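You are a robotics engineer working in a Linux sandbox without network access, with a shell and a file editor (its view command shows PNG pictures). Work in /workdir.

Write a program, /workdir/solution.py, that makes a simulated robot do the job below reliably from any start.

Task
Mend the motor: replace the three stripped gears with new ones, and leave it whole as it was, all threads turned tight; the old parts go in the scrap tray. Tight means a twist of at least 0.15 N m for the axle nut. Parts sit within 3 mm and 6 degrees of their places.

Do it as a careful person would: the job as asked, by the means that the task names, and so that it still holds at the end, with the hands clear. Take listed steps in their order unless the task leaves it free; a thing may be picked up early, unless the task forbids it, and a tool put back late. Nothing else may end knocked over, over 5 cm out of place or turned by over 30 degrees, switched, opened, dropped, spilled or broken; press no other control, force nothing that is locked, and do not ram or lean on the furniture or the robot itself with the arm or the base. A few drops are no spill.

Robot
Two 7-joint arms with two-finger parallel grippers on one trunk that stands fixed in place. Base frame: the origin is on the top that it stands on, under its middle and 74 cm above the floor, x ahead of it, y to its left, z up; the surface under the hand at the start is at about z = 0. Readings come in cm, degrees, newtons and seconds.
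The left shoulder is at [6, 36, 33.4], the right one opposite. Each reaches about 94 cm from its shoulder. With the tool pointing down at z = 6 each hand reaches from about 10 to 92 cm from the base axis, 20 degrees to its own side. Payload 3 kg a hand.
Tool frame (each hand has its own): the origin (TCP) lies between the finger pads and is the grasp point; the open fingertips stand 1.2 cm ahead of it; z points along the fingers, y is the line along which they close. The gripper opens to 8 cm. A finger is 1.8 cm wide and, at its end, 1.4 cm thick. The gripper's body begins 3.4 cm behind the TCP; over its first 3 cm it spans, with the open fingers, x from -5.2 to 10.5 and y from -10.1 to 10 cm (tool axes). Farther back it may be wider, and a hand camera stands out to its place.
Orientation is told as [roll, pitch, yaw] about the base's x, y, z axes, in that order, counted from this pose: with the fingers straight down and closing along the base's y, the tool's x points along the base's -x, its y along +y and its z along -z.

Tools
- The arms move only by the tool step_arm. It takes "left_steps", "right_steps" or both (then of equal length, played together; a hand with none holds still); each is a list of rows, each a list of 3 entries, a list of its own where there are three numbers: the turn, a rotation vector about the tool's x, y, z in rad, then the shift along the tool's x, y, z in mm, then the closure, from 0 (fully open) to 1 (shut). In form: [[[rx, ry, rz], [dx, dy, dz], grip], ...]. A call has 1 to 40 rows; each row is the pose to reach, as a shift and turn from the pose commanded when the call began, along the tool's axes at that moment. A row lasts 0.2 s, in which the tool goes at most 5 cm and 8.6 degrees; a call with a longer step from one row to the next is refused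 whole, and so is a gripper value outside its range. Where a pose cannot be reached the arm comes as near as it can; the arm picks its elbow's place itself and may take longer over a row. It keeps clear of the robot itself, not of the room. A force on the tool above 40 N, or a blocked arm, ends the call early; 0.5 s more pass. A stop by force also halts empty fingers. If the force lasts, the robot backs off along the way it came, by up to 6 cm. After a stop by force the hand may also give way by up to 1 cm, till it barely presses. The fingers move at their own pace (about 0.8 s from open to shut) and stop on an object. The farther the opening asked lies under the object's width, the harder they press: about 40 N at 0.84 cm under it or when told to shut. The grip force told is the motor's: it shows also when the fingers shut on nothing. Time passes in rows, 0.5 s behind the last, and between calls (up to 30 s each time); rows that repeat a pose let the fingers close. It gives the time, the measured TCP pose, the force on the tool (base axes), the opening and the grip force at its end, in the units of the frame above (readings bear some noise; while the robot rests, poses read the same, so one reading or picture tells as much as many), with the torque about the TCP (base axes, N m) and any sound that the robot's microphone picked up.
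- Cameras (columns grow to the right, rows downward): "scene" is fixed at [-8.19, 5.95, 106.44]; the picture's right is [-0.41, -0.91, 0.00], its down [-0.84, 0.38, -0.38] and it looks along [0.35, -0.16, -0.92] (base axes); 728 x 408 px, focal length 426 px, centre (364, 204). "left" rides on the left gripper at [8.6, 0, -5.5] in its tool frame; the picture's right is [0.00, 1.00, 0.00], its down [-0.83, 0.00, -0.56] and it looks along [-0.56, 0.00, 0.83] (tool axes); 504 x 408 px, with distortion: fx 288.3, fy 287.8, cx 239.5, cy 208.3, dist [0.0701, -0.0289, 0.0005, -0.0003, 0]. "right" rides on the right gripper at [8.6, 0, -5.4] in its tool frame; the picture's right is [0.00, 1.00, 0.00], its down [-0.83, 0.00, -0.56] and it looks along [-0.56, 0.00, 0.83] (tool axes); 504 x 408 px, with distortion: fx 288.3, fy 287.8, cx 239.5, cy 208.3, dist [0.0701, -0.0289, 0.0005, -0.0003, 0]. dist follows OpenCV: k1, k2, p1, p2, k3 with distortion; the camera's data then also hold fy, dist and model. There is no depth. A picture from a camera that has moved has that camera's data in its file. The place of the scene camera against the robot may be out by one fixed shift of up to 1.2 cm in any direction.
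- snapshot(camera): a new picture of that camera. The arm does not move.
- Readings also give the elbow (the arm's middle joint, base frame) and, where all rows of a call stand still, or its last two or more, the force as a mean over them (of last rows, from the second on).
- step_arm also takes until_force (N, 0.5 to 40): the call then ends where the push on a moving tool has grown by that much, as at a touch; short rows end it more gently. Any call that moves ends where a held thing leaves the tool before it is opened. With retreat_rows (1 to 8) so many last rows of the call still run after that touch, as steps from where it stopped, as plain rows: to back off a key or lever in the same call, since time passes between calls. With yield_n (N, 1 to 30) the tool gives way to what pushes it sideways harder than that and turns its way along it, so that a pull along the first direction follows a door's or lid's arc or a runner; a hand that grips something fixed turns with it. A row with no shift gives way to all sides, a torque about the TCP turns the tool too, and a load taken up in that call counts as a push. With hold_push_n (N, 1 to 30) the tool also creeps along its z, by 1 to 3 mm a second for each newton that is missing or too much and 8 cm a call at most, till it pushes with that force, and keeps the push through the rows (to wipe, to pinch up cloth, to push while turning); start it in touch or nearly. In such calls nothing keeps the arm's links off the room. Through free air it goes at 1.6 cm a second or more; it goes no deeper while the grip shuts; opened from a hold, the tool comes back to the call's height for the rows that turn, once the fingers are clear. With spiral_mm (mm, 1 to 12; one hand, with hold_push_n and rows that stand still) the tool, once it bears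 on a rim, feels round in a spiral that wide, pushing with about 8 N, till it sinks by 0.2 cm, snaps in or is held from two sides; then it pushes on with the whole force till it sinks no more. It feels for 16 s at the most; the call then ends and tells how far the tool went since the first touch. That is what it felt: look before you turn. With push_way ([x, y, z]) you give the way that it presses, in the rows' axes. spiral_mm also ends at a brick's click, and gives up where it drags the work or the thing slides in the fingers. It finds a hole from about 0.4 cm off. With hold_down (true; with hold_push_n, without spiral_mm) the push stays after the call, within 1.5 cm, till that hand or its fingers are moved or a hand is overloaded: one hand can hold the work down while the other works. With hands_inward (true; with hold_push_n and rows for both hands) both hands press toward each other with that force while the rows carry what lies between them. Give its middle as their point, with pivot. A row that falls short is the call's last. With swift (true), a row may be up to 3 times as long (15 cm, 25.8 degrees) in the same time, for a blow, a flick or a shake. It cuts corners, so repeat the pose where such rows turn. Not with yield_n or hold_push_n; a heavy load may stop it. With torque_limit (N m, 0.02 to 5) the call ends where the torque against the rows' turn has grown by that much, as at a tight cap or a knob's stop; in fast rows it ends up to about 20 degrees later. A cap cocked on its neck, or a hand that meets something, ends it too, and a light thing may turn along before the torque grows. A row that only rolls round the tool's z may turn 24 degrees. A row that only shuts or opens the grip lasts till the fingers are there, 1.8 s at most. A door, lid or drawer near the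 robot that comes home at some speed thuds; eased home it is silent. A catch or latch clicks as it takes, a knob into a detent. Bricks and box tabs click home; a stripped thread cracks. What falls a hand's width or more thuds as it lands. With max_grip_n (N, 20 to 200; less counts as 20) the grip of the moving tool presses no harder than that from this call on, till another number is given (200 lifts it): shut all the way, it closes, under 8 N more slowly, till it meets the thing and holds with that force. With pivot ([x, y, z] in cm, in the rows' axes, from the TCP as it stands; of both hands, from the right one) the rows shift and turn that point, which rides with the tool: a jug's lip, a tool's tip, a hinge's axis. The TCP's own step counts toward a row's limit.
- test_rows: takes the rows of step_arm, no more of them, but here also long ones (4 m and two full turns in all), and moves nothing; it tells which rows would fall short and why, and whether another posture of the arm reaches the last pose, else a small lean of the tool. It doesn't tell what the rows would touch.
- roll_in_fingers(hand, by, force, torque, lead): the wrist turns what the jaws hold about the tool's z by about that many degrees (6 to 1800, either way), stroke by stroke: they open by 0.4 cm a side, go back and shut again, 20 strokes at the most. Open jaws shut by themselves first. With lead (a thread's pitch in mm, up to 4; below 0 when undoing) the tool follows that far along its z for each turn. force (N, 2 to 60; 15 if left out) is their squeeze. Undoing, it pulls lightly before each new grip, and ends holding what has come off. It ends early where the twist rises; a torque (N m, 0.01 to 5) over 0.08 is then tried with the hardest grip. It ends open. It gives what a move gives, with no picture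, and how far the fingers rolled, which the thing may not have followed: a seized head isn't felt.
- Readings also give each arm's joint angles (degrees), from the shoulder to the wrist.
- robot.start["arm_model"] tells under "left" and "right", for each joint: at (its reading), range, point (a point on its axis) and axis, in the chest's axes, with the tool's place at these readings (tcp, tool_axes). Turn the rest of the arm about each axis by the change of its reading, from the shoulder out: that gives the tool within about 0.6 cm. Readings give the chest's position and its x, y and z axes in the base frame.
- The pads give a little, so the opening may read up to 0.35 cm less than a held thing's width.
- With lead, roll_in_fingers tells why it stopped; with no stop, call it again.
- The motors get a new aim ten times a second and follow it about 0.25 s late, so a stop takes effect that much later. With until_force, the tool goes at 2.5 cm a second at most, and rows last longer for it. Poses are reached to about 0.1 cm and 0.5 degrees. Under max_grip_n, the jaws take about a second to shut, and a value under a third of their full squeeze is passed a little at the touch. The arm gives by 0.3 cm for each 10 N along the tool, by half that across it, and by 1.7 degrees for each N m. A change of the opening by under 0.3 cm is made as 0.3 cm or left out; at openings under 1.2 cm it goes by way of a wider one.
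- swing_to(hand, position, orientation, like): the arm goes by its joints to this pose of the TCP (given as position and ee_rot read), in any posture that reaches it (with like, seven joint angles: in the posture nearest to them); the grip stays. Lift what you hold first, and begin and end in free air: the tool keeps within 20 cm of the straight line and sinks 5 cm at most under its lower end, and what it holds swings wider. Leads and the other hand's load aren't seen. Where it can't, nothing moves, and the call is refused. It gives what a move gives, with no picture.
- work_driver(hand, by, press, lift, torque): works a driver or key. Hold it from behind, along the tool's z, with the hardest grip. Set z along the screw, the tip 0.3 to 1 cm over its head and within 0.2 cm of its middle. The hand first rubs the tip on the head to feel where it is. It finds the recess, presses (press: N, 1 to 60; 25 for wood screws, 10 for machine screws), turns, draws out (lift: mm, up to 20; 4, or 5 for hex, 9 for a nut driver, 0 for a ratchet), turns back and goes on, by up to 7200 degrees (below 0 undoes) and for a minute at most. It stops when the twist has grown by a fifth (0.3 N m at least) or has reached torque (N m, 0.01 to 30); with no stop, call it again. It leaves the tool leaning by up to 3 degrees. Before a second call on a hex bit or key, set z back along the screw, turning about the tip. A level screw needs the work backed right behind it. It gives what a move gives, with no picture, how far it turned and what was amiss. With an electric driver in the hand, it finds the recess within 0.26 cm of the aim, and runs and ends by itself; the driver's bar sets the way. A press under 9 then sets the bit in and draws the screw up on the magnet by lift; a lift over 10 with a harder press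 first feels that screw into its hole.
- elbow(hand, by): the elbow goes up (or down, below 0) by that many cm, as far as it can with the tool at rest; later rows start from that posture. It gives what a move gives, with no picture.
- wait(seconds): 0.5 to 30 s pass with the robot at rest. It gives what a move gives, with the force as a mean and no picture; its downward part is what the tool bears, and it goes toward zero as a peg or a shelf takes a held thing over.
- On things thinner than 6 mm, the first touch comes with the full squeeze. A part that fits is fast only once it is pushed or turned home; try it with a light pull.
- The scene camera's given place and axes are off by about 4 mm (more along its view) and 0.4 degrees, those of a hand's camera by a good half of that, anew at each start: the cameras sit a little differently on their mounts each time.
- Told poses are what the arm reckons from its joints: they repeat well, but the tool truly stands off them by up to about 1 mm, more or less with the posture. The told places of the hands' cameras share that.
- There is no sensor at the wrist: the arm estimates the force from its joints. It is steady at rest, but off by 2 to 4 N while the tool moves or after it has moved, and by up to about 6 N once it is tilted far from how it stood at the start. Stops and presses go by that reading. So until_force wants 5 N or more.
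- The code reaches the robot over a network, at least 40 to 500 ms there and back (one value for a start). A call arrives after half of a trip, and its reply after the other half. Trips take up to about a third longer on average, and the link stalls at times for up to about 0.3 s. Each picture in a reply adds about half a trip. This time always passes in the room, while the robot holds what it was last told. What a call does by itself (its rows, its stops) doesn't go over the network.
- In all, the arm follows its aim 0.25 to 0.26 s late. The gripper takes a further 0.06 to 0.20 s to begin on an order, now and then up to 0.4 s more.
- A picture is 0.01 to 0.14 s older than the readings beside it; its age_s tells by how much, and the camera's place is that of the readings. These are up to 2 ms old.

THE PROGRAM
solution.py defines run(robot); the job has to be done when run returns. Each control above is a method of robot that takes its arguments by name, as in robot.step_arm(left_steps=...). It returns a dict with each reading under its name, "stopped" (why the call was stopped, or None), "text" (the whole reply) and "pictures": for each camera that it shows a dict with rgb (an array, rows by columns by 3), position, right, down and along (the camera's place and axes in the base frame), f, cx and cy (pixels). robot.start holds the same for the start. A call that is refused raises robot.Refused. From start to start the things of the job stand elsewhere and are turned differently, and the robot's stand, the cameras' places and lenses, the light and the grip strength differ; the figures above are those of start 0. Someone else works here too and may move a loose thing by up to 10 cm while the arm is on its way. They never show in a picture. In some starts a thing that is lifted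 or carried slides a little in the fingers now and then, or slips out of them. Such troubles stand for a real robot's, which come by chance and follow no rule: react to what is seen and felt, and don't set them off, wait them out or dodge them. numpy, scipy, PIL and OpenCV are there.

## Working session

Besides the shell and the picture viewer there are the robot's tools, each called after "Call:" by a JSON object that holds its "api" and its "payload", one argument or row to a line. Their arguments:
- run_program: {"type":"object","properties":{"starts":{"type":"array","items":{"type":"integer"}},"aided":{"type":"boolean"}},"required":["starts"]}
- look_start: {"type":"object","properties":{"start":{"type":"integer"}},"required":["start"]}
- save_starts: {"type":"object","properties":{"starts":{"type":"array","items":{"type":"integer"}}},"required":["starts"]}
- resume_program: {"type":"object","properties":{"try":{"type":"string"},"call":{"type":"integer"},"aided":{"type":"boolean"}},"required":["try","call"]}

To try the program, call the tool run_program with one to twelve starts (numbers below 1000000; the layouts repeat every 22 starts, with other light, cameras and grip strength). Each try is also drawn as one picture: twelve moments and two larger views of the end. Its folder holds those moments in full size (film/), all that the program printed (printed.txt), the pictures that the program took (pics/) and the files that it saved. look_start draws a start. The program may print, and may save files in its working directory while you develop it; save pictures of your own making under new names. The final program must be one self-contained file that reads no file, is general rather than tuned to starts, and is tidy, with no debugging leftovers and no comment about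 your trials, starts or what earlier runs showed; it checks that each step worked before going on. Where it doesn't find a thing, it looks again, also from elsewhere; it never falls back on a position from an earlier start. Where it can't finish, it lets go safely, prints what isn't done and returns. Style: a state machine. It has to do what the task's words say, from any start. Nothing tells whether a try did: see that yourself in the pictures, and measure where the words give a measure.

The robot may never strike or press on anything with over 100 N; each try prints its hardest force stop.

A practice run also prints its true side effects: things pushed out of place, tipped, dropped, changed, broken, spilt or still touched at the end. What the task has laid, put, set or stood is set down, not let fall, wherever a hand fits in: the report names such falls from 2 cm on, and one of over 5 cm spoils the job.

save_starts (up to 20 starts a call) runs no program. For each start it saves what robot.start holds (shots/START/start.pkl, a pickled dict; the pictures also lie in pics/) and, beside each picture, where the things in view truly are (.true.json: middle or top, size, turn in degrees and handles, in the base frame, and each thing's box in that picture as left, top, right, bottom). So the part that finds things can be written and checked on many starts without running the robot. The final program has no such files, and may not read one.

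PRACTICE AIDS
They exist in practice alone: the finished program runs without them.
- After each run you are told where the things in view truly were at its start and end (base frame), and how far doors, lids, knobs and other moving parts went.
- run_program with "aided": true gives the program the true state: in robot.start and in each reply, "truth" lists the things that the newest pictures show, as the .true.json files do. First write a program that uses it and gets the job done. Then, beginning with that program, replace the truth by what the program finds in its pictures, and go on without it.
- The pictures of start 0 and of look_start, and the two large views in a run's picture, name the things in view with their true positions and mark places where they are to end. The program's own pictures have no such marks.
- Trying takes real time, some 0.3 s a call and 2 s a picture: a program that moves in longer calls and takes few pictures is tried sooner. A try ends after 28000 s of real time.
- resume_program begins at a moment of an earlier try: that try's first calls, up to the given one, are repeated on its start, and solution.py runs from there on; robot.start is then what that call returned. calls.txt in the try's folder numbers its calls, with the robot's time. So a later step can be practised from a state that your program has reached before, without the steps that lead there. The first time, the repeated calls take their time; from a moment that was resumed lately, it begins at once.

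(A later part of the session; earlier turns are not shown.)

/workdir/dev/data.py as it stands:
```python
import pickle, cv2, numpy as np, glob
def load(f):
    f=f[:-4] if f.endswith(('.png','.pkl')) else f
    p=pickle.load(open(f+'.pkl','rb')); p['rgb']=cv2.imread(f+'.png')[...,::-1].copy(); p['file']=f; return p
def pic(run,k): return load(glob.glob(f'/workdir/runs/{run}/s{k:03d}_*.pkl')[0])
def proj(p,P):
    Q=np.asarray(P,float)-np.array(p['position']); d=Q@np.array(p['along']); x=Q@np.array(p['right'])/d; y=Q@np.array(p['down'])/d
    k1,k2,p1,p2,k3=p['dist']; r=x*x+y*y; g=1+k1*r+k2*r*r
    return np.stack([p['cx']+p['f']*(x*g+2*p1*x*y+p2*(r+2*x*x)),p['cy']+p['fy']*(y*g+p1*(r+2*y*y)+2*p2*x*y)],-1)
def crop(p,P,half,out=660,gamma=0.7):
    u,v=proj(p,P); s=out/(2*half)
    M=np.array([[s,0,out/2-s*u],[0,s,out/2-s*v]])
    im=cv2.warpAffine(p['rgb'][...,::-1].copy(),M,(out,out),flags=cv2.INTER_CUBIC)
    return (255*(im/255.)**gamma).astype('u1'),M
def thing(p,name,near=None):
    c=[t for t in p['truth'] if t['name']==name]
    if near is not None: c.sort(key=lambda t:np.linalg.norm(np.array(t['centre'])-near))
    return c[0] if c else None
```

```bash
cd /workdir && sed -n 400,760p src/d_job.py
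```

```text
            raise Setback('retaining plate not found')
        self.plate.home = self.plate.pose = pose_at(self.axle, PLATE.seat, seen[5])
        for old, new in zip(self.old, self.new):
            outward = 180 + wrap(seen[5] - 180, 120) + 120 * old.pin
            old.home = old.pose = new.home = pose_at(self.axle + PIN_CIRCLE * heading(outward), OLD_GEAR.seat, outward)
        print('  . GEARING', seen)  # dev
        return self.next_move

    # ------------------------------------------------ states: taking a part

    def next_move(self):
        if self.shell_spot is None:
            return self.find_motor if self.axle is None else self.survey
        if not self.moves:
            return self.finish
        if self.part.home is None:
            return self.inspect_gearing
        return self.reach_into_motor if self.part.in_motor else self.reach_for_loose_part

    def reach_into_motor(self):
        part = self.part
        self.arm.opening = part.kind.opening
        grips = [raised(grip, part.pose[2] - part.kind.seat) for grip in self.motor_grips(part)]
        self.grip = self.travel(grips, lambda grip: max(CRUISE - grip[2], 2.5))
        return self.grasp

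    def reach_for_loose_part(self):
        part, kind = self.part, self.part.kind
        self.arm.opening = kind.width + (1.4 if part.upright else 1.8)
        self.grip = self.travel(self.bench_grips(part), HOVER)
        if not part.upright:
            return self.grasp
        seen = self.sightings(View(self.arm), part, part.pose, 12)
        if not seen:
            return self.search
        before, part.pose = part.pose, min(seen, key=lambda pose: distance(pose, part.pose))
        turn = {NUT: wrap(part.pose[5] - before[5], 60), PLATE: wrap(part.pose[5] - before[5], 120),
                SHELL: wrap(part.pose[5] - before[5])}.get(kind, 0)
        if distance(part.pose, before) > 1.5 or abs(turn) > 8:
            print('MOVED', kind.name, before, part.pose)  # dev
            self.setbacks += 1
            return self.reach_for_loose_part
        self.grip = grip_pose(kind, part.pose, self.grip[5] + turn, self.grip[4])
        return self.grasp

    def sweep(self, near):
        """Views that between them show the table within reach from two sides, beginning near a place."""
        spots = [np.array([x, self.axle[1] + aside, 0]) for x in (10, 30, 56) for aside in range(-54, 55, 18)]
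        spots = [(distance(spot, near), spot) for spot in spots if distance(spot, self.arm.shoulder) < 80]
        spots = [(spot, []) for spot in [np.r_[near[:2], 0], *cheapest_first(spots)]]
        for spot, yaws in spots[:1] + spots + spots[1:]:
            try:
                view = self.look_at(spot, (22, 30, 38), yaws)
            except Setback:
                continue
            yaws.append(view.yaw)
            yield view

    def search(self):
        part = self.part
        self.arm.opening = FULL_OPENING
        self.setbacks += 1
        if distance(part.pose, self.axle) < 9:
            for yaw in -self.arm.side * np.array([120, 210, 30]):
                seen = self.seen_in_motor(part, self.look_from(self.axle, yaw, CRUISE + 2))
                if seen is not None:
                    print('FOUND in motor', seen)  # dev
                    part.pose, part.in_motor = seen, True
                    return self.move_done if self.destination == self.fit and self.sits(part, seen) else self.next_move
        examined = []
        for view in self.sweep(part.pose):
            for point in self.clues(view, part)[:3]:
                if all(np.linalg.norm(point - other) > 1 for other in examined):
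                    examined.append(point)
                    seen = self.examine(part, point, view)
                    if seen is not None:
                        print('FOUND', seen)  # dev
                        part.pose = seen
                        scrapped = self.destination == self.scrap and self.in_tray(part.kind.middle(seen))
                        return self.move_done if scrapped else self.reach_for_loose_part
        self.setbacks += PATIENCE // 2
        raise Setback(f'{part.kind.name} not found')

    def grasp(self):
        arm, part = self.arm, self.part
        arm.move(raised(self.grip, 2.2), step=1.5)
        if arm.feel_to(self.grip, step=0.3) and arm.pose[2] > self.grip[2] + 0.25:
            raise Setback('the fingers met something')
        if part.kind is NUT and part.in_motor:
            return self.unscrew
        arm.set_opening(0)
        if abs(arm.width - part.kind.width) > (0.3 if part.upright else 0.7):
            raise Setback('the fingers did not close on the part')
        return self.lift

    def unscrew(self):
        for _ in range(6):
            stop = self.arm.roll(-1080)
            self.part.pose = pose_at(self.axle, self.arm.pose[2] - NUT.grip_height, self.arm.pose[5])
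            if 'come off' in stop:
                return self.lift
        raise Setback('the nut does not come off')

    def lift(self):
        arm, part, kind = self.arm, self.part, self.part.kind
        self.held = np.linalg.inv(frame(arm.pose)) @ frame(part.pose)
        unscrewed = kind is NUT and part.in_motor
        rise = AXLE_TOP + 1.5 - part.pose[2] if part.in_motor else 5
        part.in_motor = False
        arm.move(raised(arm.pose, 2.5), step=0.5)
        arm.move(raised(arm.pose, max(rise - 2.5, 0.5)), step=1.5)
        if unscrewed:
            arm.unwind()
        return self.carry

    def carry(self):
        self.measure_held()
        if self.destination == self.fit and abs(slant(self.held) - self.part.kind.lean) > self.part.kind.leeway:
            self.setbacks += 1
            return self.set_aside
        return self.destination

    # ------------------------------------------------ states: placing a part

    def hand_for(self, pose, yaw_near):
        """The hand's pose that puts the held part at a pose."""
        return pose_of(frame(pose) @ np.linalg.inv(self.held), yaw_near)

    def hand_with_yaw(self, xy, z, yaw):
        """The hand's pose, near a yaw, that holds the part level at a place."""
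        up = self.held[:3, 2]
        hand = np.r_[0, 0, 0, np.degrees(np.arctan2([up[1], -up[0]], [max(up[2], 0.5), up[2]])), yaw]
        hand[:3] = np.r_[xy[:2], z] - (frame(hand) @ self.held)[:3, 3]
        return hand

    def setting_down(self, xy, z, yaw, tip=0.0):
        """The hand's pose with the part on a surface, as near to level, or to the given tip, as the hand can lean."""
        hand = self.hand_with_yaw(xy, z, yaw)
        hand[4] = np.clip(hand[4] + tip, LEANS[0] - 1, LEANS[1] + 1)
        low = self.outline()
        return raised(hand, z - carried(frame(hand), low[low[:, 2] < 3])[:, 2].min())

    def put_down(self, pose):
        self.arm.move(raised(pose, 3.4), step=1.5)
        self.arm.feel_to(raised(pose, 1.0), step=0.3)
        for _ in range(2):
            self.arm.feel_to(raised(pose, -0.5), step=0.12, force=6)
            if self.arm.pose[2] < pose[2] + 0.3:
                return self.let_go(HOVER)
        raise Setback('something lies in the way')

    def let_go(self, rise):
        arm, part = self.arm, self.part
        part.pose, self.held = pose_of(frame(arm.pose) @ self.held), None
        arm.set_opening(part.kind.opening)
        arm.move(raised(arm.pose, rise), step=1.5)

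    def set_aside(self):
        part = self.part
        yaw = self.travel([self.setting_down(spot, 0, yaw) for spot, yaw in self.parking(part)[:30:3]], HOVER)[5]
        spot = pose_of(frame(self.arm.pose) @ self.held)
        self.measure_held()
        self.put_down(self.setting_down(spot, 0, yaw))
        seen = self.sightings(View(self.arm), part, at_height(part.pose, 0), 3) if slant(frame(part.pose)) < 12 else None
        if not seen:
            return self.search
        part.pose = seen[0]
        return self.move_done if self.destination == self.set_aside else self.next_move

    @property
    def scrapped(self):
        return [gear for gear in self.old if not gear.in_motor and gear is not self.part]

    def follow_tray(self, view):
        """Looks at the tray again. True if it has been moved, and with it what it holds."""
        found = locate(view, TRAY, self.tray, 12, turn=45)
        if not found or (distance(found[0][1], self.tray) < 1.8 and abs(found[0][1][5] - self.tray[5]) < 6):
            return False
        shift, self.tray = frame(found[0][1]) @ np.linalg.inv(frame(self.tray)), found[0][1]
        print('TRAY MOVED', self.tray)  # dev
        for gear in self.scrapped:
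            gear.pose = pose_of(shift @ frame(gear.pose))
        return True

    def scrap_poses(self):
        """The hand's poses that lay the held gear on the tray's floor, then those that lay it on another gear."""
        arm, points = self.arm, hand_points(OLD_GEAR.opening)
        spots = [carried(frame(self.tray), np.array([along, across, TRAY_FLOOR]))
                 for along in np.linspace(-6.9, 6.9, 7) for across in np.linspace(-3.4, 3.4, 5)]
        spots = [spot for spot in spots if all(distance(spot, gear.pose) > 4.7 for gear in self.scrapped)]
        stacks = [gear.pose[:3] + [0, 0, OLD_GEAR.height] for gear in self.scrapped
                  if gear.upright and sum(distance(gear.pose, other.pose) < 2 for other in self.scrapped) == 1]
        poses = []
        for places in (sorted(spots, key=lambda spot: -distance(spot, arm.shoulder))[:12], stacks):
            options = [self.setting_down(place, place[2], yaw, tip)
                       for place in places for yaw in arm.yaws(place, 0, 15) for tip in (0, 12, 24, 36)]
            options = [pose for pose in options if cramp(arm, [pose, raised(pose, TRAY_HOVER)]) < 2.5]
            poses += self.ranked(options, points)[:12]
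        return poses

    def scrap(self):
        arm, part = self.arm, self.part
        pose = self.travel(self.scrap_poses(), TRAY_HOVER)
        if self.follow_tray(View(arm)):
            self.setbacks += 1
            return self.scrap
        self.put_down(pose)
        stacked = any(distance(part.pose, gear.pose) < 2 for gear in self.scrapped)
        view = View(arm)
        seen = locate(view, SHAPES[OLD_GEAR], pose_at(part.pose, TRAY_FLOOR + stacked * OLD_GEAR.height), 2.5)
        if not seen:
            return self.search
        part.pose = seen[0][1]
        around = np.r_[part.pose[:2], TRAY_FLOOR] + circle(2.8, 0)[:, :3]
        if view.coloured('red', around[view.shows(around)]).mean() < 0.3:
            raise Setback('the gear does not lie in the tray')
        return self.move_done

    def seat_pose(self, yaw):
        """The hand's pose, near a yaw, that holds the part in its place in the motor."""
        kind, home = self.part.kind, self.part.home
        hand = self.hand_with_yaw(home, kind.seat, yaw)
        if kind in (NUT, SPACER):
            return hand
        natural = pose_of(frame(hand) @ self.held)[5]
        turn = wrap(home[5] - natural, 360 if kind is SHELL else SHAPES[kind].period)
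        return self.hand_for(pose_at(home, kind.seat, natural + turn), yaw + turn)

    def fit(self):
        arm, part, kind = self.arm, self.part, self.part.kind
        goal = self.travel([self.seat_pose(grip[5]) for grip in self.motor_grips(part)], AXLE_TOP + 1.8 - kind.seat)
        self.measure_held()
        goal = self.seat_pose(goal[5])
        entry = raised(goal, kind.entry - kind.seat)
        arm.move(raised(entry, 1.2), step=1.5)
        arm.move(raised(entry, 0.4), step=0.4)
        arm.feel_to(raised(entry, -0.6), step=0.1)
        if arm.pose[2] > entry[2] - (0.15 if kind is NUT else 0.35):
            print('SPIRAL', kind.name, arm.pose - entry)  # dev
            arm.feel_round(3)
            if arm.pose[2] > entry[2] - 0.15:
                raise Setback('the bore does not find its post')
        if kind is NUT:
            return self.screw_on
        self.push_home(goal)
        print('  . FIT', kind.name, arm.pose - goal)  # dev
        part.in_motor = True
        self.let_go(CRUISE - arm.pose[2])
        return self.check_seat

    def push_home(self, goal):
        """Slides the part down its post. Where it catches, the hand feels round; where it is keyed, the hand twists."""
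        arm, kind = self.arm, self.part.kind
        twists = [sign * by * (1.7 if kind is NEW_GEAR else 1) for by in (1, 2, 3, 4) for sign in (1, -1)]
        twist = 0
        for _ in range(10):
            arm.feel_to(raised(turned(goal, twist), -0.1), step=0.2, force=10)
            short = arm.pose[2] - goal[2]
            if short < 0.35:
                return
            if abs(short - kind.keyed) > 0.25:
                print('CAUGHT', kind.name, arm.pose - goal)  # dev
                arm.feel_round(2)
                if arm.pose[2] - goal[2] < 0.35 or arm.pose[2] - goal[2] > short - 0.1:
                    break
            elif twists:
                twist = twists.pop(0)
                print('TWIST', kind.name, twist, arm.pose - goal)  # dev
                arm.move(raised(arm.pose, 0.3), at_height(turned(goal, twist), arm.pose[2] + 0.4), step=0.2)
        if arm.pose[2] > goal[2] + 0.55:
            raise Setback('it does not go home')

    def screw_on(self):
        arm, nut = self.arm, self.nut
        self.held, nut.in_motor = None, True
        for _ in range(6):
            stop = arm.roll(1080, torque=NUT_TORQUE)
            print('  . ROLL', stop, arm.pose[2])  # dev
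            if 'twist' in stop:
                break
        nut.pose = pose_at(self.axle, arm.pose[2] - NUT.grip_height)
        arm.opening = NUT.opening
        arm.move(at_height(arm.pose, CRUISE + 1), step=1.5)
        arm.unwind()
        if 'twist' not in stop:
            raise Setback('the nut does not come tight')
        return self.check_seat

    def check_seat(self):
        part = self.part
        for turn in (0, 40, -40, 80):
            yaw = self.arm.pose[5] if not turn else -120 * self.arm.side + turn
            upright = not turn and abs(self.arm.pose[4]) < 20
            seen = self.seen_in_motor(part, None if upright else self.look_from(self.axle, yaw, CRUISE + 1))
            if seen is not None:
                print('  . SEAT', part.kind.name, seen - part.home)  # dev
                part.pose = seen
                if self.sits(part, seen):
                    return self.move_done
        if seen is None:
            part.in_motor = False
            return self.search
        raise Setback('it does not sit in its place')

    # ------------------------------------------------ states: setbacks and the end

    def rise_clear(self):
        arm = self.arm
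        below = arm.pose[2] - pose_of(frame(arm.pose) @ self.held)[2] if self.held is not None else 1.5
        height = AXLE_TOP + 1.8 + below if self.axle is None or distance(arm.pose, self.axle) < 12 else HOVER + 2 + below
        if arm.pose[2] < height:
            arm.move(arm.drawn_in(at_height(arm.pose, height)), step=1.0)

    def recover(self):
        arm = self.arm
        View(arm)  # dev
        if self.held is None and arm.opening == 0:
            arm.set_opening(self.part.kind.opening)
        self.rise_clear()
        if self.setbacks > 2:
            arm.read(self.robot.elbow(hand=arm.name, by=15))
        if self.held is not None:
            return self.carry
        return self.search if self.shell_spot is not None and self.moves and not self.part.in_motor else self.next_move

    def give_up(self):
        """Puts down what the hand holds and withdraws."""
        self.attempt(self.rise_clear)
        if self.held is not None:
            self.attempt(self.set_aside)
        self.attempt(self.withdraw)
        print('Not done:', ', '.join(f'{move.__name__} {part.kind.name}' for part, move in self.moves) or 'the last check')
        return None

    def withdraw(self):
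        if self.held is not None:
            self.arm.feel_to(raised(self.arm.pose, -carried(frame(self.arm.pose), self.outline())[:, 2].min()))
            self.let_go(HOVER)
        self.arm.move(self.arm.drawn_in(at_height(self.arm.pose, max(self.arm.pose[2], CRUISE + 5))))

    def finish(self):
        """Looks once more whether the old gears still lie in the tray, and leaves the hand clear of everything."""
        if self.unchecked:
            view = self.look_at(self.tray[:3], (22, 30, 38))
            self.follow_tray(view)
        while self.unchecked:
            gear = self.unchecked.pop()
            top = carried(frame(gear.pose), SHAPES[OLD_GEAR].face)
            if (view.coloured('orange', top) - view.coloured('red', top)).mean() < 0.3:
                print('RECHECK', gear.pose)  # dev
                self.moves = [(gear, self.scrap)]
                return self.search
        self.withdraw()
        print('The motor is mended.')
        return None


def run(robot):
    Job(robot).run()
```

```bash
cd /workdir && cat src/c_eyes.py
```

```text
# ---------------------------------------------------------------- edge models

def circle(radius, z, centre=(0, 0), count=None):
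    """Points on an edge, each with the edge's direction there."""
    count = count or int(np.clip(24 * radius, 16, 90))
    angles = np.arange(count) * 360 / count
    return np.c_[centre + radius * heading(angles), np.full(count, z), heading(angles + 90), np.zeros(count)]


def segment(start, end, count):
    start, change = np.array(start, float), np.subtract(end, start)
    points = start + np.outer((np.arange(count) + 0.5) / count, change)
    return np.c_[points, np.tile(change / np.linalg.norm(change), (count, 1))]


def around(count, *edges):
    """The edges, mirrored about the x axis and repeated evenly round the z axis."""
    edges = np.vstack(edges)
    edges = np.vstack([edges, edges * [1, -1, 1, 1, -1, 1]]).reshape(-1, 3)
    turns = Rotation.from_euler('z', np.arange(count) * 360 / count, degrees=True).as_matrix()
    return np.vstack([(edges @ turn.T).reshape(-1, 6) for turn in turns])


def rectangle(corners, count):
    return np.vstack([segment(a, b, count) for a, b in zip(corners, np.roll(corners, 1, 0))])


def shell_rims():
    return [circle(6.94, 5.52), circle(6.11, 6.27), circle(5.91, SHELL_DECK), circle(1.71, 8.0),
            around(18, circle(0.15, 5.52, (6.56, 0), 8)[:4])]


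class Shape:
    """What a thing looks like: its edges, the colour of a face, the cylinders that hide edges,
    the likeness that is enough to know it by, and its rough outline where that differs."""

    def __init__(self, edges, period, colour, face, solids=(), enough=0.35, rough=None):
        self.edges, self.period, self.solids, self.enough = np.vstack(edges), period, solids, enough
        self.colour, self.face = colour, face[:, :3]
        self.radius = distance(self.edges, [0, 0]).max()
        self.rough = Shape(rough, 0, colour, face, solids, enough=0.65) if rough else self


def gear_shape(colour):
    bearing_rings = [circle(radius, 1.2, count=24) for radius in (0.4, 0.61, 0.93, 1.1)]
    teeth = around(GEAR_TEETH, segment([1.88, 0.13, 1.2], [2.15, 0.06, 1.2], 2))
    return Shape([*bearing_rings, teeth], TOOTH, colour, circle(1.5, 1.2, count=8), [(1.8, 0, 1.12)],
                 rough=[circle(1.98, 1.2, count=32), circle(1.02, 1.2, count=32)])


SHELL_SOLIDS = ((6.05, 0, 6.25), (6.85, 5.25, 5.4), (1.62, 6, 7.9))
HEX_CORNER, HEX_FLAT = np.array([1.12, 0]), 0.97 * heading(30)
SHAPES = {
    NUT: Shape([circle(0.63, 1.2, count=24), circle(1.25, 0.23),
                around(6, segment([*HEX_CORNER, 1.2], [*HEX_FLAT, 1.2], 3), segment([*HEX_CORNER, 0.26], [*HEX_CORNER, 1.2], 2),
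                       segment([*HEX_CORNER, 0.26], [*HEX_FLAT, 0.26], 2))],
               60, 'grey', circle(0.8, 1.2, count=8), [(0.88, 0, 1.12)], enough=0.3),
    SPACER: Shape([circle(1.09, 1.3), circle(0.65, 1.3, count=24), circle(1.09, 0)],
                  0, 'red', circle(0.87, 1.3, count=8), [(1.07, 0, 1.22)], enough=0.5),
    SHELL: Shape([*shell_rims(), circle(0.62, 8.0)], 20, 'grey', circle(4, 6.5, count=8), SHELL_SOLIDS),
    PLATE: Shape([circle(1.45, 1.4), circle(0.65, 1.4, count=24),
                  around(3, circle(0.89, 0.27, (PIN_CIRCLE, 0), 20)[:5], circle(0.45, 0.27, (PIN_CIRCLE, 0), 12)[:6],
                         segment([1.1, 1.31, 0.27], [3.45, 0.89, 0.27], 8))],
                 120, 'grey', circle(1.05, 1.4, count=8), [(1.43, 0, 1.32)]),
    OLD_GEAR: gear_shape('orange'),
    NEW_GEAR: gear_shape('grey')}


def all_round(kind, underside, solids):
    """A part's shape with the edges of its underside too."""
    shape = SHAPES[kind]
    inside = np.c_[shape.face[:, :2], np.full(len(shape.face), kind.height / 2)]
    return Shape([shape.edges, *underside], shape.period, shape.colour, inside, solids, enough=0.33)


GEAR_UNDERSIDE = [SHAPES[NEW_GEAR].edges * [1, 1, 0, 1, 1, 1]]
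ALL_ROUND = {
    NUT: all_round(NUT, [circle(1.25, 0), circle(0.63, 0, count=24)], [(0.88, 0.08, 1.12), (1.15, 0.05, 0.18)]),
    SPACER: all_round(SPACER, [circle(0.65, 0, count=24)], [(1.05, 0.08, 1.22)]),
    SHELL: all_round(SHELL, [], SHELL_SOLIDS),
    PLATE: all_round(PLATE, [circle(0.65, 0, count=24)], [(1.4, 0.08, 1.32)]),
    OLD_GEAR: all_round(OLD_GEAR, GEAR_UNDERSIDE, [(2.1, 0.08, 1.1)]),
    NEW_GEAR: all_round(NEW_GEAR, GEAR_UNDERSIDE, [(2.1, 0.08, 1.1)])}
CLOSED_MOTOR = Shape([*shell_rims(), circle(1.07, 8.0), circle(1.25, 9.45)], 20, 'grey', circle(4, 6.5, count=8),
                     SHELL_SOLIDS + ((1.03, 8, 9.3), (1.2, 9.35, 9.42), (0.9, 9.3, 10.45), (0.55, 10, 10.8)))
CORNERS = np.array([[1, 1], [1, -1], [-1, -1], [-1, 1]])
TRAY = Shape([rectangle(np.c_[CORNERS * TRAY_SIZE / 2, np.full(4, TRAY_RIM)], 20)], 180, 'red',
             np.vstack([rectangle(np.c_[CORNERS * (TRAY_SIZE / 2 - 0.6), np.full(4, TRAY_RIM)], 4), circle(5.5, 3, count=8)]),
             enough=0.5)
LEAFLET = Shape([rectangle([[x, y * LEAFLET_WIDTH / 2, LEAFLET_SLOPE * x]
                            for x, y in (CORNERS + [1, 0]) * [LEAFLET_HEIGHT / LEAFLET_SLOPE / 2, 1]], 20)],
                360, 'grey', segment([3, -18, 3 * LEAFLET_SLOPE], [3, 18, 3 * LEAFLET_SLOPE], 8))


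# ---------------------------------------------------------------- pictures

def sample(image, pixels):
    flat = pixels.reshape(-1, 2).astype(np.float32)
    padded = np.resize(flat, (len(flat) // 1000 + 1, 1000, 2))
    values = cv2.remap(image, padded, None, cv2.INTER_LINEAR, borderMode=cv2.BORDER_REPLICATE)
    return values.reshape(-1, *image.shape[2:])[:len(flat)].reshape(pixels.shape[:-1] + image.shape[2:])


def edge_field(image, blur):
    """For each pixel, a vector at twice the gradient's angle, of length near 1 on a clear edge."""
    smooth = cv2.GaussianBlur(image, (0, 0), blur)
    level = cv2.GaussianBlur(image.mean(2), (0, 0), 2 * blur)[..., None] + 25
    across, down = (cv2.Sobel(smooth, cv2.CV_32F, *order) * blur / (8 * level) for order in ((1, 0), (0, 1)))
    field = np.dstack([(across ** 2 - down ** 2).mean(2), 2 * (across * down).mean(2)])
    return field / (np.linalg.norm(field, axis=2, keepdims=True) + 0.03 ** 2)


def colour_maps(image):
    """Where the picture shows each of the colours that tell the things apart."""
    red, green, blue = np.moveaxis(np.log(cv2.GaussianBlur(image, (0, 0), 0.8) + 3), -1, 0)
    warmth, greenness = red - green, green - (red + blue) / 2
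    table = (greenness > 0.085) & (warmth < 0.07)
    maps = {'table': table, 'red': warmth > 0.6, 'orange': (warmth > 0.22) & (warmth < 0.7),
            'grey': ~table & (abs(warmth - 0.08) < 0.2)}
    return {name: where.astype(np.float32) for name, where in maps.items()}


class View:
    """A picture from a hand's camera."""

    def __init__(self, arm):
        picture = arm.robot.snapshot(camera=arm.name)['pictures'][arm.name]
        self.arm, self.hand, self.yaw, self.opening = arm, frame(arm.pose), arm.pose[5], arm.width
        self.image = picture['rgb'].astype(np.float32)
        self.told = np.eye(4)
        self.told[:3, :3] = np.transpose([picture[key] for key in ('right', 'down', 'along')])
        self.told[:3, 3] = carried(self.hand, arm.camera_place)
        self.focus = np.array([picture['f'], picture.get('fy', picture['f'])])
        self.centre = np.array([picture['cx'], picture['cy']])
        self.lens = picture.get('dist', np.zeros(5))
        self.colours, self.fields = colour_maps(self.image), {}

    @property
    def camera(self):
        return self.told @ frame(self.arm.mount)

    def pixels(self, points):
        camera = self.camera
        seen = (points - camera[:3, 3]) @ camera[:3, :3]
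        x, y = np.moveaxis(np.clip(seen[..., :2] / np.maximum(seen[..., 2:], 0.1), -1.2, 1.2), -1, 0)
        k1, k2, p1, p2, k3 = self.lens
        r2 = x * x + y * y
        gain = 1 + r2 * (k1 + r2 * (k2 + r2 * k3))
        return self.centre + self.focus * np.stack([x * gain + 2 * p1 * x * y + p2 * (r2 + 2 * x * x),
                                                    y * gain + 2 * p2 * x * y + p1 * (r2 + 2 * y * y)], -1)

    def scale(self, point):
        """Pixels to the cm at that point."""
        return self.focus[0] / np.linalg.norm(point[:3] - self.camera[:3, 3])

    def within(self, pixels, border=3):
        return np.all((pixels > border) & (pixels < np.array(self.image.shape[1::-1]) - 1 - border), -1)

    def shows(self, points, solids=()):
        """Which points lie in the picture and behind neither the fingers nor a (pose, cylinder)."""
        eye = self.camera[:3, 3]
        in_hand = carried(np.linalg.inv(self.hand), np.vstack([eye, points]))
        depth = np.linspace(-1.2, 3.3, 16)
        share = (depth - in_hand[0, 2]) / np.minimum(in_hand[1:, 2:] - in_hand[0, 2], -0.01)
        x, y = (in_hand[0, k] + share * (in_hand[1:, k, None] - in_hand[0, k]) for k in (0, 1))
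        flare = np.maximum(depth - 0.8, 0)
        outward = abs(y) - self.opening / 2
        hidden = ((share < 1) & (abs(x) < 1.05 + 0.2 * flare) & (outward > 0.3 * flare - 0.15)
                  & (outward < 1.6 + 0.9 * flare)).any(1)
        rays = (eye - points) / np.linalg.norm(eye - points, axis=1, keepdims=True)
        for pose, (radius, bottom, top) in solids:
            along = points[:, None] + rays[:, None] * np.geomspace(0.12, 14, 40)[:, None]
            inside = carried(np.linalg.inv(frame(pose)), along)
            hidden |= ((distance(inside, [0, 0]) < radius) & (inside[..., 2] > bottom) & (inside[..., 2] < top)).any(1)
        return self.within(self.pixels(points)) & ~hidden

    def visible(self, shape, pose, solids=()):
        own = [(pose, solid) for solid in shape.solids]
        return shape.edges[self.shows(carried(frame(pose), shape.edges[:, :3]), own + list(solids))]

    def coloured(self, colour, points):
        pixels = self.pixels(points)
        return np.where(self.within(pixels), sample(self.colours[colour], pixels), 0.4)

    def trace(self, edges, pose, shifts=0.0):
        """The edges' pixels and normals in the picture."""
        matrix = frame(pose)
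        points = carried(matrix, edges[:, :3]) + shifts
        pixels = self.pixels(points)
        tangents = self.pixels(points + 0.01 * edges[:, 3:] @ matrix[:3, :3].T) - pixels
        normals = tangents[..., ::-1] * [1, -1]
        return pixels, normals / (np.linalg.norm(normals, axis=-1, keepdims=True) + 1e-9)

    def match(self, edges, pose, shifts=0.0, blur=1.0):
        """How well the edges lie on the picture's, up to 1, for each shift of the pose."""
        if blur not in self.fields:
            self.fields[blur] = edge_field(self.image, blur)
        pixels, normals = self.trace(edges, pose, shifts)
        field, (x, y) = sample(self.fields[blur], pixels), np.moveaxis(normals, -1, 0)
        agreement = (field[..., 0] * (x * x - y * y) + field[..., 1] * 2 * x * y) * self.within(pixels)
        return agreement.sum(-1) / max(len(edges), 1)

    def nearest_edges(self, pixels, normals, reach):
        """How far along each normal the picture's edge lies, and how clear it is."""
        steps = np.arange(-reach - 2, reach + 2.1, 0.5)
        lines = pixels[:, None] + steps[:, None] * normals[:, None]
        sideways = normals[:, None, ::-1] * [1, -1]
        colours = sum(sample(self.image, lines + k * sideways) for k in (-0.7, 0, 0.7)) / 3
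        slopes = np.linalg.norm(ndimage.gaussian_filter1d(colours, 1.3, axis=1, order=1), axis=2)
        peaks = (slopes >= np.roll(slopes, 1, 1)) & (slopes >= np.roll(slopes, -1, 1)) & (abs(steps) <= reach)
        clarity = peaks * slopes / (slopes + 0.04 * (colours.mean((1, 2))[:, None] + 25))
        best = np.clip((clarity * np.exp(-0.5 * (steps / reach) ** 2)).argmax(1), 1, len(steps) - 2)
        before, peak, after = (slopes[np.arange(len(best)), best + k] for k in (-1, 0, 1))
        offsets = steps[best] + 0.25 * (after - before) / np.maximum(2 * peak - before - after, 1e-3)
        return offsets, clarity[np.arange(len(best)), best] ** 2


# ---------------------------------------------------------------- fitting models to pictures

LYING = (1, 1, 0.005, 0.05, 0.05, 3)     # spreads of x, y, z, roll, pitch and yaw
HELD = (1, 1, 0.2, 3, 3, 3)
TUMBLED = (1, 1, 1, 15, 15, 15)
MOUNT_SPREAD = (0.25, 0.25, 0.25, 0.3, 0.3, 0.3)


def refine(views, shape, pose, spread, solids=(), reaches=(3, 2, 2, 1.5), with_mount=False):
    """Moves a model onto the pictures' edges, within the given spread of each of its six numbers.
    With with_mount, the camera's place on its mount is found along with it."""
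    arm = views[0].arm
    spread = np.r_[spread, MOUNT_SPREAD if with_mount else ()]
    values = np.r_[pose, arm.mount]
    expected = np.r_[pose, np.zeros(6)][:len(spread)]
    seen = [view.visible(shape, pose, solids) for view in views]

    def traces(values):
        arm.mount = values[6:]
        return [view.trace(edges, values[:6]) for view, edges in zip(views, seen)]

    if min(map(len, seen)) < 10:
        return pose
    for reach in reaches:
        now = traces(values)
        offsets, clarity = np.hstack([view.nearest_edges(*trace, reach) for view, trace in zip(views, now)])
        pixels, normals = np.concatenate(now, 1)
        slopes = np.transpose([((np.concatenate(traces(values + 0.01 * unit), 1)[0] - pixels) * normals).sum(1) * 100
                               for unit in np.eye(12)[:len(spread)]]) * spread
        change, away = np.zeros(len(spread)), (values[:len(spread)] - expected) / spread
        for _ in range(5):
            weights = clarity / (1 + ((offsets - slopes @ change) / (0.3 * reach)) ** 2)
            change = np.linalg.solve(slopes.T * weights @ slopes + np.eye(len(spread)), slopes.T * weights @ offsets - away)
        values[:len(spread)] += change * spread
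    arm.mount = values[6:]
    return values[:6]


def level_shifts(reach, step):
    steps = step * np.arange(-(reach // step), reach // step + 1)
    return np.stack(np.meshgrid(steps, steps, [0]), -1).reshape(-1, 1, 3)


def likeness(view, shape, pose, solids=()):
    """How well the model lies on the picture, up to 1."""
    edges = view.visible(shape, pose, solids)
    face = carried(frame(pose), shape.face)
    face = face[view.shows(face, solids)]
    if not len(edges) or not len(face):
        return 0.0
    return view.match(edges, pose) * view.coloured(shape.colour, face).mean() * min(1.0, 2 * len(edges) / len(shape.edges))


def candidates(view, shape, guess, reach, turn, blur):
    """Poses at the guess's height where the shape's colour and blurred edges are, the best first."""
    face = carried(frame(guess), shape.face)
    shifts = level_shifts(reach, blur / view.scale(guess))
    shifts = shifts[view.coloured(shape.colour, face + shifts).mean(1) > 0.45]
    shifts = shifts[view.shows(face.mean(0) + shifts[:, 0]) | (distance(shifts[:, 0], [0, 0]) < 1)]
    if not len(shifts):
        return []
    edges = shape.edges[np.linspace(0, len(shape.edges) - 1, 48).astype(int)]
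    turn = min(turn, shape.period / 2)
    poses = [turned(guess, by) for by in np.arange(-turn, turn + 0.1, 4.5)]
    scores = np.array([view.match(edges, pose, shifts, blur)
                       * view.coloured(shape.colour, carried(frame(pose), shape.face) + shifts).mean(1) for pose in poses])
    found, best = [], scores.max(0)
    while len(found) < 8 and best.max() > max(0.1, 0.5 * scores.max()):
        k = best.argmax()
        found.append(poses[scores[:, k].argmax()] + np.r_[shifts[k, 0], 0, 0, 0])
        best[distance(shifts[:, 0], shifts[k, 0]) < 0.3 * shape.radius] = 0
    return found


def nudged(view, shape, pose, solids):
    """The best pose within a few pixels, at any turn of a finely repeating shape."""
    edges, scale = view.visible(shape, pose, solids), view.scale(pose)
    shifts = level_shifts(3.3 / scale, 0.8 / scale)
    turn = shape.period / 2 if shape.period <= 20 else 3
    poses = [turned(pose, by) for by in np.arange(-turn, turn + 0.01, np.degrees(1.2 / (shape.radius * scale)))]
    scores = np.array([view.match(edges, option, shifts) for option in poses])
    k, n = np.unravel_index(scores.argmax(), scores.shape)
    return poses[k] + np.r_[shifts[n, 0], 0, 0, 0]


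def locate(view, shape, guess, reach, solids=(), turn=180.0, spread=LYING):
    """The (likeness, pose) of what looks like the shape within reach of a guess, the best first."""
    blur = max(1.4, round(shape.radius * view.scale(guess) / 25, 1))
    found = []
    for pose in candidates(view, shape.rough, guess, reach, turn, blur):
        pose = refine([view], shape.rough, pose, spread, solids, reaches=(2 * blur, blur + 1))
        fine = shape if view.scale(pose) > 10 else shape.rough
        pose = refine([view], fine, nudged(view, fine, pose, solids), spread, solids, reaches=(2, 1.5))
        score = likeness(view, fine, pose, solids)
        if score > fine.enough:
            found.append((score, pose))
    return distinct(found, shape.radius)


def distinct(found, apart):
    found = sorted(found, key=lambda entry: -entry[0])
    return [(score, pose) for k, (score, pose) in enumerate(found)
            if all(distance(pose, better) > apart for _, better in found[:k])]


def calibrate(views, shape, guess):
    """Finds how the camera sits on its mount from views of one thing from several sides, and gives its pose."""
    arm = views[0].arm
    arm.mount = np.zeros(6)
    places, shifts = [], level_shifts(0.5, 0.05)
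    for view in views:
        found = candidates(view, shape, guess, 2.5, 0, blur=3.0)
        if not found:
            raise Setback('the motor is not seen from all sides')
        scores = view.match(view.visible(shape, found[0])[::2], found[0], shifts, blur=2.0)
        places += list(found[0][:2] + shifts[scores.argmax(), 0, :2])
    turns = np.vstack([np.c_[np.eye(2), view.hand[:2, :2]] for view in views])
    place, offset = np.linalg.lstsq(turns, places, rcond=None)[0].reshape(2, 2)
    arm.mount[:3] = -(views[0].hand[:3, :2] @ offset) @ views[0].told[:3, :3]
    pose = refine(views, shape, np.r_[place, guess[2:]], LYING, reaches=(5, 4, 3), with_mount=True)
    pose = max((turned(pose, by) for by in np.arange(0, shape.period, 0.5)),
               key=lambda option: sum(likeness(view, shape, option) for view in views))
    return refine(views, shape, pose, LYING, with_mount=True)


def in_fingers(view, kind, guess):
    """The pose of a held part, which may have slid or tipped in the fingers; None if it isn't there."""
    shape = SHAPES[kind]
    found = [hit for sunk in (0, 0.35, 0.7) for hit in locate(view, shape, raised(guess, -sunk), 0.6, spread=HELD)]
    if not found:
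        return None
    pose = max(found, key=lambda entry: entry[0])[1]
    if kind is SHELL:
        pose[5] = guess[5] + wrap(pose[5] - guess[5], shape.period)
    if abs(pose[2] - guess[2]) > 0.15 or np.linalg.norm(pose[3:5] - guess[3:5]) > 2.5:
        return pose
    return refine([view], shape, np.r_[pose[:2], guess[2:5], pose[5]], LYING)


def on_post(view, kind, home, solids):
    """The pose of a part that is on its axle or pin, at any height; None if it isn't there."""
    found = []
    for z in np.arange(kind.seat, kind.entry + 0.5, 0.5):
        for score, pose in locate(view, SHAPES[kind], at_height(home, z), 0.4, solids):
            ray = pose[:3] + [0, 0, kind.height] - view.camera[:3, 3]
            pose[:3] += ray * ((home - pose)[:2] @ ray[:2]) / (ray[:2] @ ray[:2])
            if distance(pose, home) < 0.3 and abs(pose[2] - z) < 0.6:
                found.append((score, pose))
    return max(found, key=lambda entry: entry[0])[1] if found else None


def patches(view, kind, guess, reach):
    """The (contrast, place) of patches of a part's size and colour, at the guess's height, the best first."""
    shifts = level_shifts(reach, 0.25 * kind.radius)
    shifts = shifts[view.within(view.pixels(guess[:3] + shifts[:, 0]))]
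    inner, outer = (view.coloured(SHAPES[kind].colour, guess[:3] + circle(share * kind.radius, 0, count=12)[:, :3] + shifts).mean(1)
                    for share in (0.6, 1.7))
    contrast = inner - outer
    found = [(contrast[k], guess[:3] + shifts[k, 0]) for k in np.argsort(-contrast)[:150] if contrast[k] > 0.45]
    return [hit for hit in distinct(found, kind.radius) if view.shows(hit[1][None])[0]]


def attitudes(kind, middle):
    """Poses with the given middle that cover the ways in which a part may lie."""
    spins = {NUT: (0, 30), PLATE: range(0, 120, 15)}.get(kind, (0,))
    slants = (0, 20, 40, 65, 90) if kind.reversible else (0, 20, 45, 105, 180) if kind is NUT else (0, 20, 160, 180)
    for tip in slants:
        for way in np.linspace(0, 360, 1 + int(14 * np.sin(np.radians(tip)) ** 0.5), endpoint=False):
            for spin in spins:
                turn = Rotation.from_euler('ZXZ', [way, tip, spin], degrees=True)
                yield np.r_[middle - turn.apply([0, 0, kind.height / 2]), turn.as_euler('xyz', degrees=True)]


def tumbled(views, kind, middle, solids=(), toward=None):
    """The likeness and pose of a part that lies any way up near a point, from several views of it.
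    It may also lie some way along the line from there toward the camera that saw the point."""
    shape, step = ALL_ROUND[kind], max(0.2, 0.07 * kind.radius)
    span = step * np.arange(-7, 8)
    shifts = np.stack(np.meshgrid(span, span, span if toward is None else np.arange(span[0], 3.5, step)), -1).reshape(-1, 1, 3)
    if toward is not None:
        shifts[..., :2] += shifts[..., 2:] * (toward - middle)[:2] / (toward - middle)[2]
        shifts = shifts[middle[2] + shifts[:, 0, 2] > 0.3]
    blur = round(step * views[0].scale(middle) * 0.6, 1)
    tried = []
    for pose in attitudes(kind, middle):
        colour = np.mean([view.coloured(shape.colour, carried(frame(pose), shape.face) + shifts).mean(1) for view in views], 0)
        likely = np.argsort(-colour)[:1200]
        seen = [view.visible(shape, pose, solids) for view in views]
        scores = colour[likely] * sum(view.match(edges[::1 + len(edges) // 50], pose, shifts[likely], blur)
                                      for view, edges in zip(views, seen))
        tried.append((scores.max(), pose + np.r_[shifts[likely[scores.argmax()], 0], 0, 0, 0]))
    found = []
    for _, pose in sorted(tried, key=lambda entry: -entry[0])[:10]:
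        pose = refine(views, shape, pose, TUMBLED, solids, reaches=(2 * blur, 3, 3))
        spun = [pose_of(frame(pose) @ frame(pose_at([0, 0], 0, spin))) for spin in np.linspace(0, shape.period, 9)]
        pose = max(spun, key=lambda option: sum(likeness(view, shape, option, solids) for view in views))
        pose = refine(views, shape, pose, TUMBLED, solids, reaches=(3, 2, 1.5))
        found.append((np.mean([likeness(view, shape, pose, solids) for view in views]), pose))
    score, pose = max(found, key=lambda entry: entry[0])
    if kind.reversible and slant(frame(pose)) > 90:
        pose = pose_of(frame(pose) @ frame(np.array([0, 0, kind.height, 180, 0, 0])))
    return score, pose


def lettering(view, shell):
    """The fine light marks on the shell's top, by radius and by degree of the shell's own angle."""
    radii, angles = np.meshgrid(np.arange(2.6, 5.6, 0.1), np.arange(360), indexing='ij')
    points = carried(frame(shell), np.dstack([radii[..., None] * heading(angles), np.full(radii.shape, SHELL_DECK)]))
    grey = sample(view.image.mean(2), view.pixels(points))
    marks = np.clip(cv2.morphologyEx(np.log(grey + 10), cv2.MORPH_TOPHAT, np.ones((5, 5))) - 0.15, 0, 0.3)
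    seen = view.shows(points.reshape(-1, 3), [(shell, (2.0, 6, 8.3)), (shell, (1.5, 8, 11.2))]).reshape(radii.shape)
    return ndimage.gaussian_filter(marks * seen, 1.5, mode=('nearest', 'wrap'))


def by_lettering(view, shell, known):
    """The shell's pose with the one of its eighteen like yaws at which the lettering lies as known."""
    marks = lettering(view, shell)
    return turned(shell, max(range(-180, 180, 20), key=lambda by: (np.roll(marks, -by, 1) * known).sum()))


class Bench:
    """The bare table, as far as some pictures show it."""
    CORNER, CELLS = np.array([-10, -100]), (110, 200)

    def __init__(self, views):
        cells = np.indices(self.CELLS).reshape(2, -1).T
        points = np.c_[cells + self.CORNER, np.zeros(len(cells))]
        bare = np.any([view.coloured('table', points) > 0.5 for view in views], 0).reshape(self.CELLS)
        bare = ndimage.binary_opening(bare, iterations=2)
        self.map = ndimage.distance_transform_edt(bare) - ndimage.distance_transform_edt(~bare)
        self.far_edge = np.median([np.nonzero(line)[0].max() for line in bare.T if line.any()]) + self.CORNER[0]

    def room(self, points):
        cells = np.clip(np.round(points[..., :2] - self.CORNER).astype(int), 0, np.array(self.CELLS) - 1)
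        return self.map[cells[..., 0], cells[..., 1]]

    def clutter(self, points):
        """The gap to whatever covers the table, taken to be twice as high as it is far from bare table."""
        return self.room(points) + 0.5 * points[..., 2]

    def wall(self, points):
        return self.far_edge - points[..., 0]
```

```bash
cd /workdir && cat dev/devwrap.py dev/ed.py dev/jb.py dev/sum.sh dev/lg.sh; ls runs | tail -30
```

```text
# ---- development wrapper
import pickle as _pk, time as _tm, sys as _sys, traceback as _tb
_CHAOS = 0.0
_ONLY = None
_SEED = 1
def _job():
    fr = _sys._getframe(1); last = None
    while fr is not None:
        if fr.f_code.co_name == 'attempt': return fr.f_locals['self'], last
        last = fr.f_code.co_name; fr = fr.f_back
    return None, ''
class _Log:
    def chaos(self, kw):
        job, state = _job()
        if not _CHAOS or job is None or job.held is None or len(kw) > 1 or state not in ('lift', 'set_aside', 'scrap', 'fit'): return False
        key = list(kw)[0]; rows = kw[key]; move = len(job.moves)
        if move not in self.plan:
            self.plan[move] = int(self.rng.integers(3, 36)) if self.rng.random() < _CHAOS and (_ONLY is None or job.part.kind.name in _ONLY) else 10 ** 6
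        if rows[0][2] < 1 or len(rows) < 2: return False
        k = self.plan[move]; self.plan[move] -= len(rows)
        if k >= len(rows): return False
        self.plan[move] = 10 ** 6
        g = 1 - (job.arm.width + 1.2) / 8
        kw[key] = rows[:k] + [[r[0], r[1], g] for r in rows[k:k + 3]]
        return True
    def __init__(self, robot):
        self.plan = {}; self.rng = np.random.default_rng(int(robot.start['pictures']['scene']['rgb'].sum()) + _SEED)
        self._r = robot; self.start = robot.start; self.Refused = robot.Refused; self.last = dict(robot.start); self.n = 0; self.k = 0; self.t0 = _tm.time()
    def __getattr__(self, name):
        f = getattr(self._r, name)
        def call(**kw):
            drop = name == 'step_arm' and self.chaos(kw)
            r = f(**kw); self.n += 1
            if drop:
                r = dict(f(**{list(kw)[0]: [[[0, 0, 0], [0, 0, 0], 1]]})); r['stopped'] = 'CHAOS the held thing left the tool'; self.n += 1
                print('CHAOS drop')
            if name == 'test_rows':
                t = r['text']
                if 'every row' not in t: print('   test:', t[:150].replace('\n', ' '))
                return r
            self.last.update(r)
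            if name == 'snapshot':
                cam = kw['camera']; p = dict(r['pictures'][cam]); p['truth'] = r.get('truth'); p['cam'] = cam
                if cam != 'scene':
                    p['tcp'] = self.last[cam + '_position']; p['ee'] = self.last[cam + '_ee_rot']; p['width'] = self.last[cam + '_grip_width']; p['squeeze'] = self.last[cam + '_grip_force']
                job, p['state'] = _job()
                p['part'] = job.moves[0][0].kind.name if job is not None and job.moves else ''
                tag = f"s{self.k:03d}_{p['state']}_{p['part'].split(' ')[0]}"; self.k += 1
                rgb = p.pop('rgb'); _pk.dump(p, open(tag + '.pkl', 'wb')); cv2.imwrite(tag + '.png', rgb[..., ::-1])
                print('   pic', tag, f'(call {self.n})')
                return r
            hand = kw.get('hand') or ('left' if 'left_steps' in kw else 'right' if 'right_steps' in kw else None)
            msg = ' '.join(str(r[hand + '_' + k]).replace(' ', '') for k in ('position', 'ee_rot', 'force', 'grip_width', 'joint angles')) if hand else ''
            std = ('t:', 'chest', 'taken', 'head pan', 'stopped') + tuple(h + k for h in ('left', 'right') for k in ('_position', '_ee_rot', '_force:', '_mean', '_torque', '_grip_', '_joint', '_elbow', ' joints allow'))
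            extra = [l for l in r['text'].split('\n') if not l.startswith(std)]
            stop = (r['stopped'] or '').replace('the force on the tool changed by as much as was asked', 'touch').split('; the commanded')[0]
            print('  #', self.n, r.get('t'), f'r{_tm.time() - self.t0:.0f}', name if name != 'step_arm' else '', {k: v for k, v in kw.items() if 'steps' not in k and k not in ('hand', 'like', 'position', 'orientation')} or '', msg, 'STOP ' + stop if stop else '', extra or '')
            return r
        return call
_run = run
def run(robot):
    np.set_printoptions(precision=2, suppress=True, linewidth=200)
    t = _tm.time(); out = _sys.stdout; _sys.stdout = open('log.txt', 'w', buffering=1)
    try: _run(_Log(robot))
    except Exception: _tb.print_exc(file=_sys.stdout)
    print('real seconds', round(_tm.time() - t))
    _sys.stdout.close(); _sys.stdout = out
    lines = [l[:140] for l in open('log.txt').read().split('\n') if l and not l.startswith(('  #', '   pic', '   test', 'STATE', '  .'))]
    print('\n'.join(lines[-4:]))
class Ed:
    def __init__(s,f): s.f='/workdir/src/'+f; s.d=open(s.f).read()
    def rep(s,old,new):
        assert s.d.count(old)==1,(s.d.count(old),old); s.d=s.d.replace(old,new)
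    def between(s,a,b,new):
        assert s.d.count(a)==1,(s.d.count(a),a); i=s.d.index(a); j=s.d.index(b,i); s.d=s.d[:i]+new+s.d[j:]
    def save(s): open(s.f,'w').write(s.d)
"""offline Job with the scene of a run"""
import sys, types, pickle, glob, re, time, numpy as np, cv2
sys.path.insert(0,'/workdir/dev')
from data import *; from mont import mont
S=types.ModuleType('S'); sys.modules['S']=S
exec(compile('\n\n'.join(open('/workdir/src/'+f).read() for f in ('a_head.py','b_arm.py','c_eyes.py','d_job.py')),'S','exec'),S.__dict__)
np.set_printoptions(precision=2,suppress=True,linewidth=200)
class R:
    start=pickle.load(open('/workdir/shots/0/start.pkl','rb')); Refused=KeyError
    def snapshot(s,camera): return {'pictures':{camera:s.p}}
def view(job,p):
    job.robot.p=p; a=job.arm; a.pose=np.r_[p['tcp'],p['ee']]; a.width=p['width']; v=S.View(a); v.p=p; return v
def job(run):
    j=S.Job(R()); line=[l for l in open(f'/workdir/runs/{run}/log.txt') if 'SURVEY' in l][-1]
    home,mount,tray,leaf,spot=[np.array(x.split(),float) for x in re.findall(r'\[([^]]*)\]',line)]
    fs=sorted(glob.glob(f'/workdir/runs/{run}/s*_survey_*.pkl'))[-6:]; ps=[load(f) for f in fs]
    j.arm=j.arms[ps[0]['cam']]; j.arm.mount=mount; j.axle=home[:2]; j.tray=tray; j.leaflet=leaf; j.shell_spot=spot
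    vs=[view(j,p) for p in ps]; j.bench=S.Bench(vs[:3]); j.lettering=sum(S.lettering(v,home) for v in vs[3:])
    for part in (j.nut,j.spacer,j.shell): part.home=part.pose=S.at_height(home,part.kind.seat)
    g=[pose for _,pose in S.locate(vs[0],S.SHAPES[S.NEW_GEAR],S.pose_at(j.axle+[8,0],S.PEG_SEAT),40)][:3]
    j.board=np.mean(g,0)[:2]
    return j
def opened(j):
    for part in (j.nut,j.spacer,j.shell,j.plate): part.in_motor=False; part.pose=None
    j.shell.pose=S.pose_at(j.shell_spot,0)
    for k in range(3):
        out=180+120*k; j.old[k].home=j.new[k].home=S.pose_at(j.axle+S.PIN_CIRCLE*S.heading(out),8.3,out)
#!/bin/bash
# sum.sh runprefix : the notable lines of each log
for d in runs/$1*; do echo "== $d $(grep -c '^STATE' $d/log.txt) states, t=$(grep '^  # ' $d/log.txt | tail -1 | awk '{print $3}')"; awk '/^STATE/{s=$2" "$3} /^  # /{n=$2} !/^(  #|   pic|   test|STATE|  \.|SPIRAL)/{print "  ["n" "s"] "$0}' $d/log.txt | sed 's/np.float64//g' | cut -c1-${2:-170}; done
#!/bin/bash
# lg.sh run from to
awk -v a=$2 -v b=$3 '/^  # /{n=$2} n>=a && n<=b' runs/$1/log.txt | grep -v '^   test' | sed "s/{'until_force': \([0-9]*\)}/uf\1/; s/stopped in row//; s/ (left hand)//; s/ (right hand)//; s/np.float64//g; s/\\['stops so far.*//" | cut -c1-${4:-170}
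025_start144
025_start145
025_start146
026_start147
026_start148
026_start149
026_start150
027_start155
027_start156
027_start157
027_start158
027_start159
027_start160
027_start161
027_start162
027_start163
028_start164
028_start165
028_start166
028_start169
028_start170
028_start171
028_start172
028_start174
028_start178
028_start179
028_start180
028_start184
029_start170
030_start170
```

```bash
cd /workdir && ./dev/sum.sh 028_start170 | head -30; ./dev/sum.sh 028_start174; ls runs/028_start170 | head -20; ls runs/029_start170 runs/030_start170; grep -n "STATE" runs/028_start170/log.txt | sed -n 55,80p
```

```text
== runs/028_start170 91 states, t=583.6
  [208 lift new] lift: a pose is out of reach
  [210 recover new] recover: a pose is out of reach
  [212 recover new] recover: a pose is out of reach
  [214 recover new] recover: a pose is out of reach
  [216 recover new] recover: a pose is out of reach
  [218 recover new] recover: a pose is out of reach
  [220 recover new] recover: a pose is out of reach
  [222 recover new] recover: a pose is out of reach
  [224 recover new] recover: a pose is out of reach
  [226 recover new] recover: a pose is out of reach
  [228 recover new] recover: a pose is out of reach
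  [230 recover new] recover: a pose is out of reach
  [232 recover new] recover: a pose is out of reach
  [234 recover new] recover: a pose is out of reach
  [236 recover new] recover: a pose is out of reach
  [237 rise_clear new] rise_clear: a pose is out of reach
  [237 set_aside new] set_aside: no way leads there
  [270 withdraw new] withdraw: a pose is out of reach
  [270 withdraw new] Not done: fit new gear, fit retaining plate, fit hub shell, fit spacer, fit axle nut
  [270 withdraw new] real seconds 766
== runs/028_start174 116 states, t=888.8
  [211 fit new] fit: no way leads there
  [327 finish ] The motor is mended.
  [327 finish ] real seconds 1134
calls.txt
film
film.png
log.txt
pics
printed.txt
s000_find_motor_axle.pkl
s000_find_motor_axle.png
s001_survey_axle.pkl
s001_survey_axle.png
s002_survey_axle.pkl
s002_survey_axle.png
s003_survey_axle.pkl
s003_survey_axle.png
s004_survey_axle.pkl
s004_survey_axle.png
s005_survey_axle.pkl
s005_survey_axle.png
s006_survey_axle.pkl
s006_survey_axle.png
runs/029_start170:
calls.txt
film
film.png
printed.txt
solution.py

runs/030_start170:
calls.txt
film
film.png
pics
printed.txt
solution.py
208:STATE next_move new gear
209:STATE reach_for_loose_part new gear
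213:STATE grasp new gear
217:STATE lift new gear
220:STATE carry new gear
223:STATE fit new gear
234:STATE check_seat new gear
237:STATE move_done new gear
238:STATE next_move new gear
239:STATE reach_for_loose_part new gear
242:STATE grasp new gear
246:STATE lift new gear
249:STATE carry new gear
252:STATE fit new gear
263:STATE check_seat new gear
266:STATE move_done new gear
267:STATE next_move new gear
268:STATE reach_for_loose_part new gear
271:STATE grasp new gear
275:STATE lift new gear
278:STATE recover new gear
282:STATE recover new gear
286:STATE recover new gear
290:STATE recover new gear
294:STATE recover new gear
298:STATE recover new gear
```

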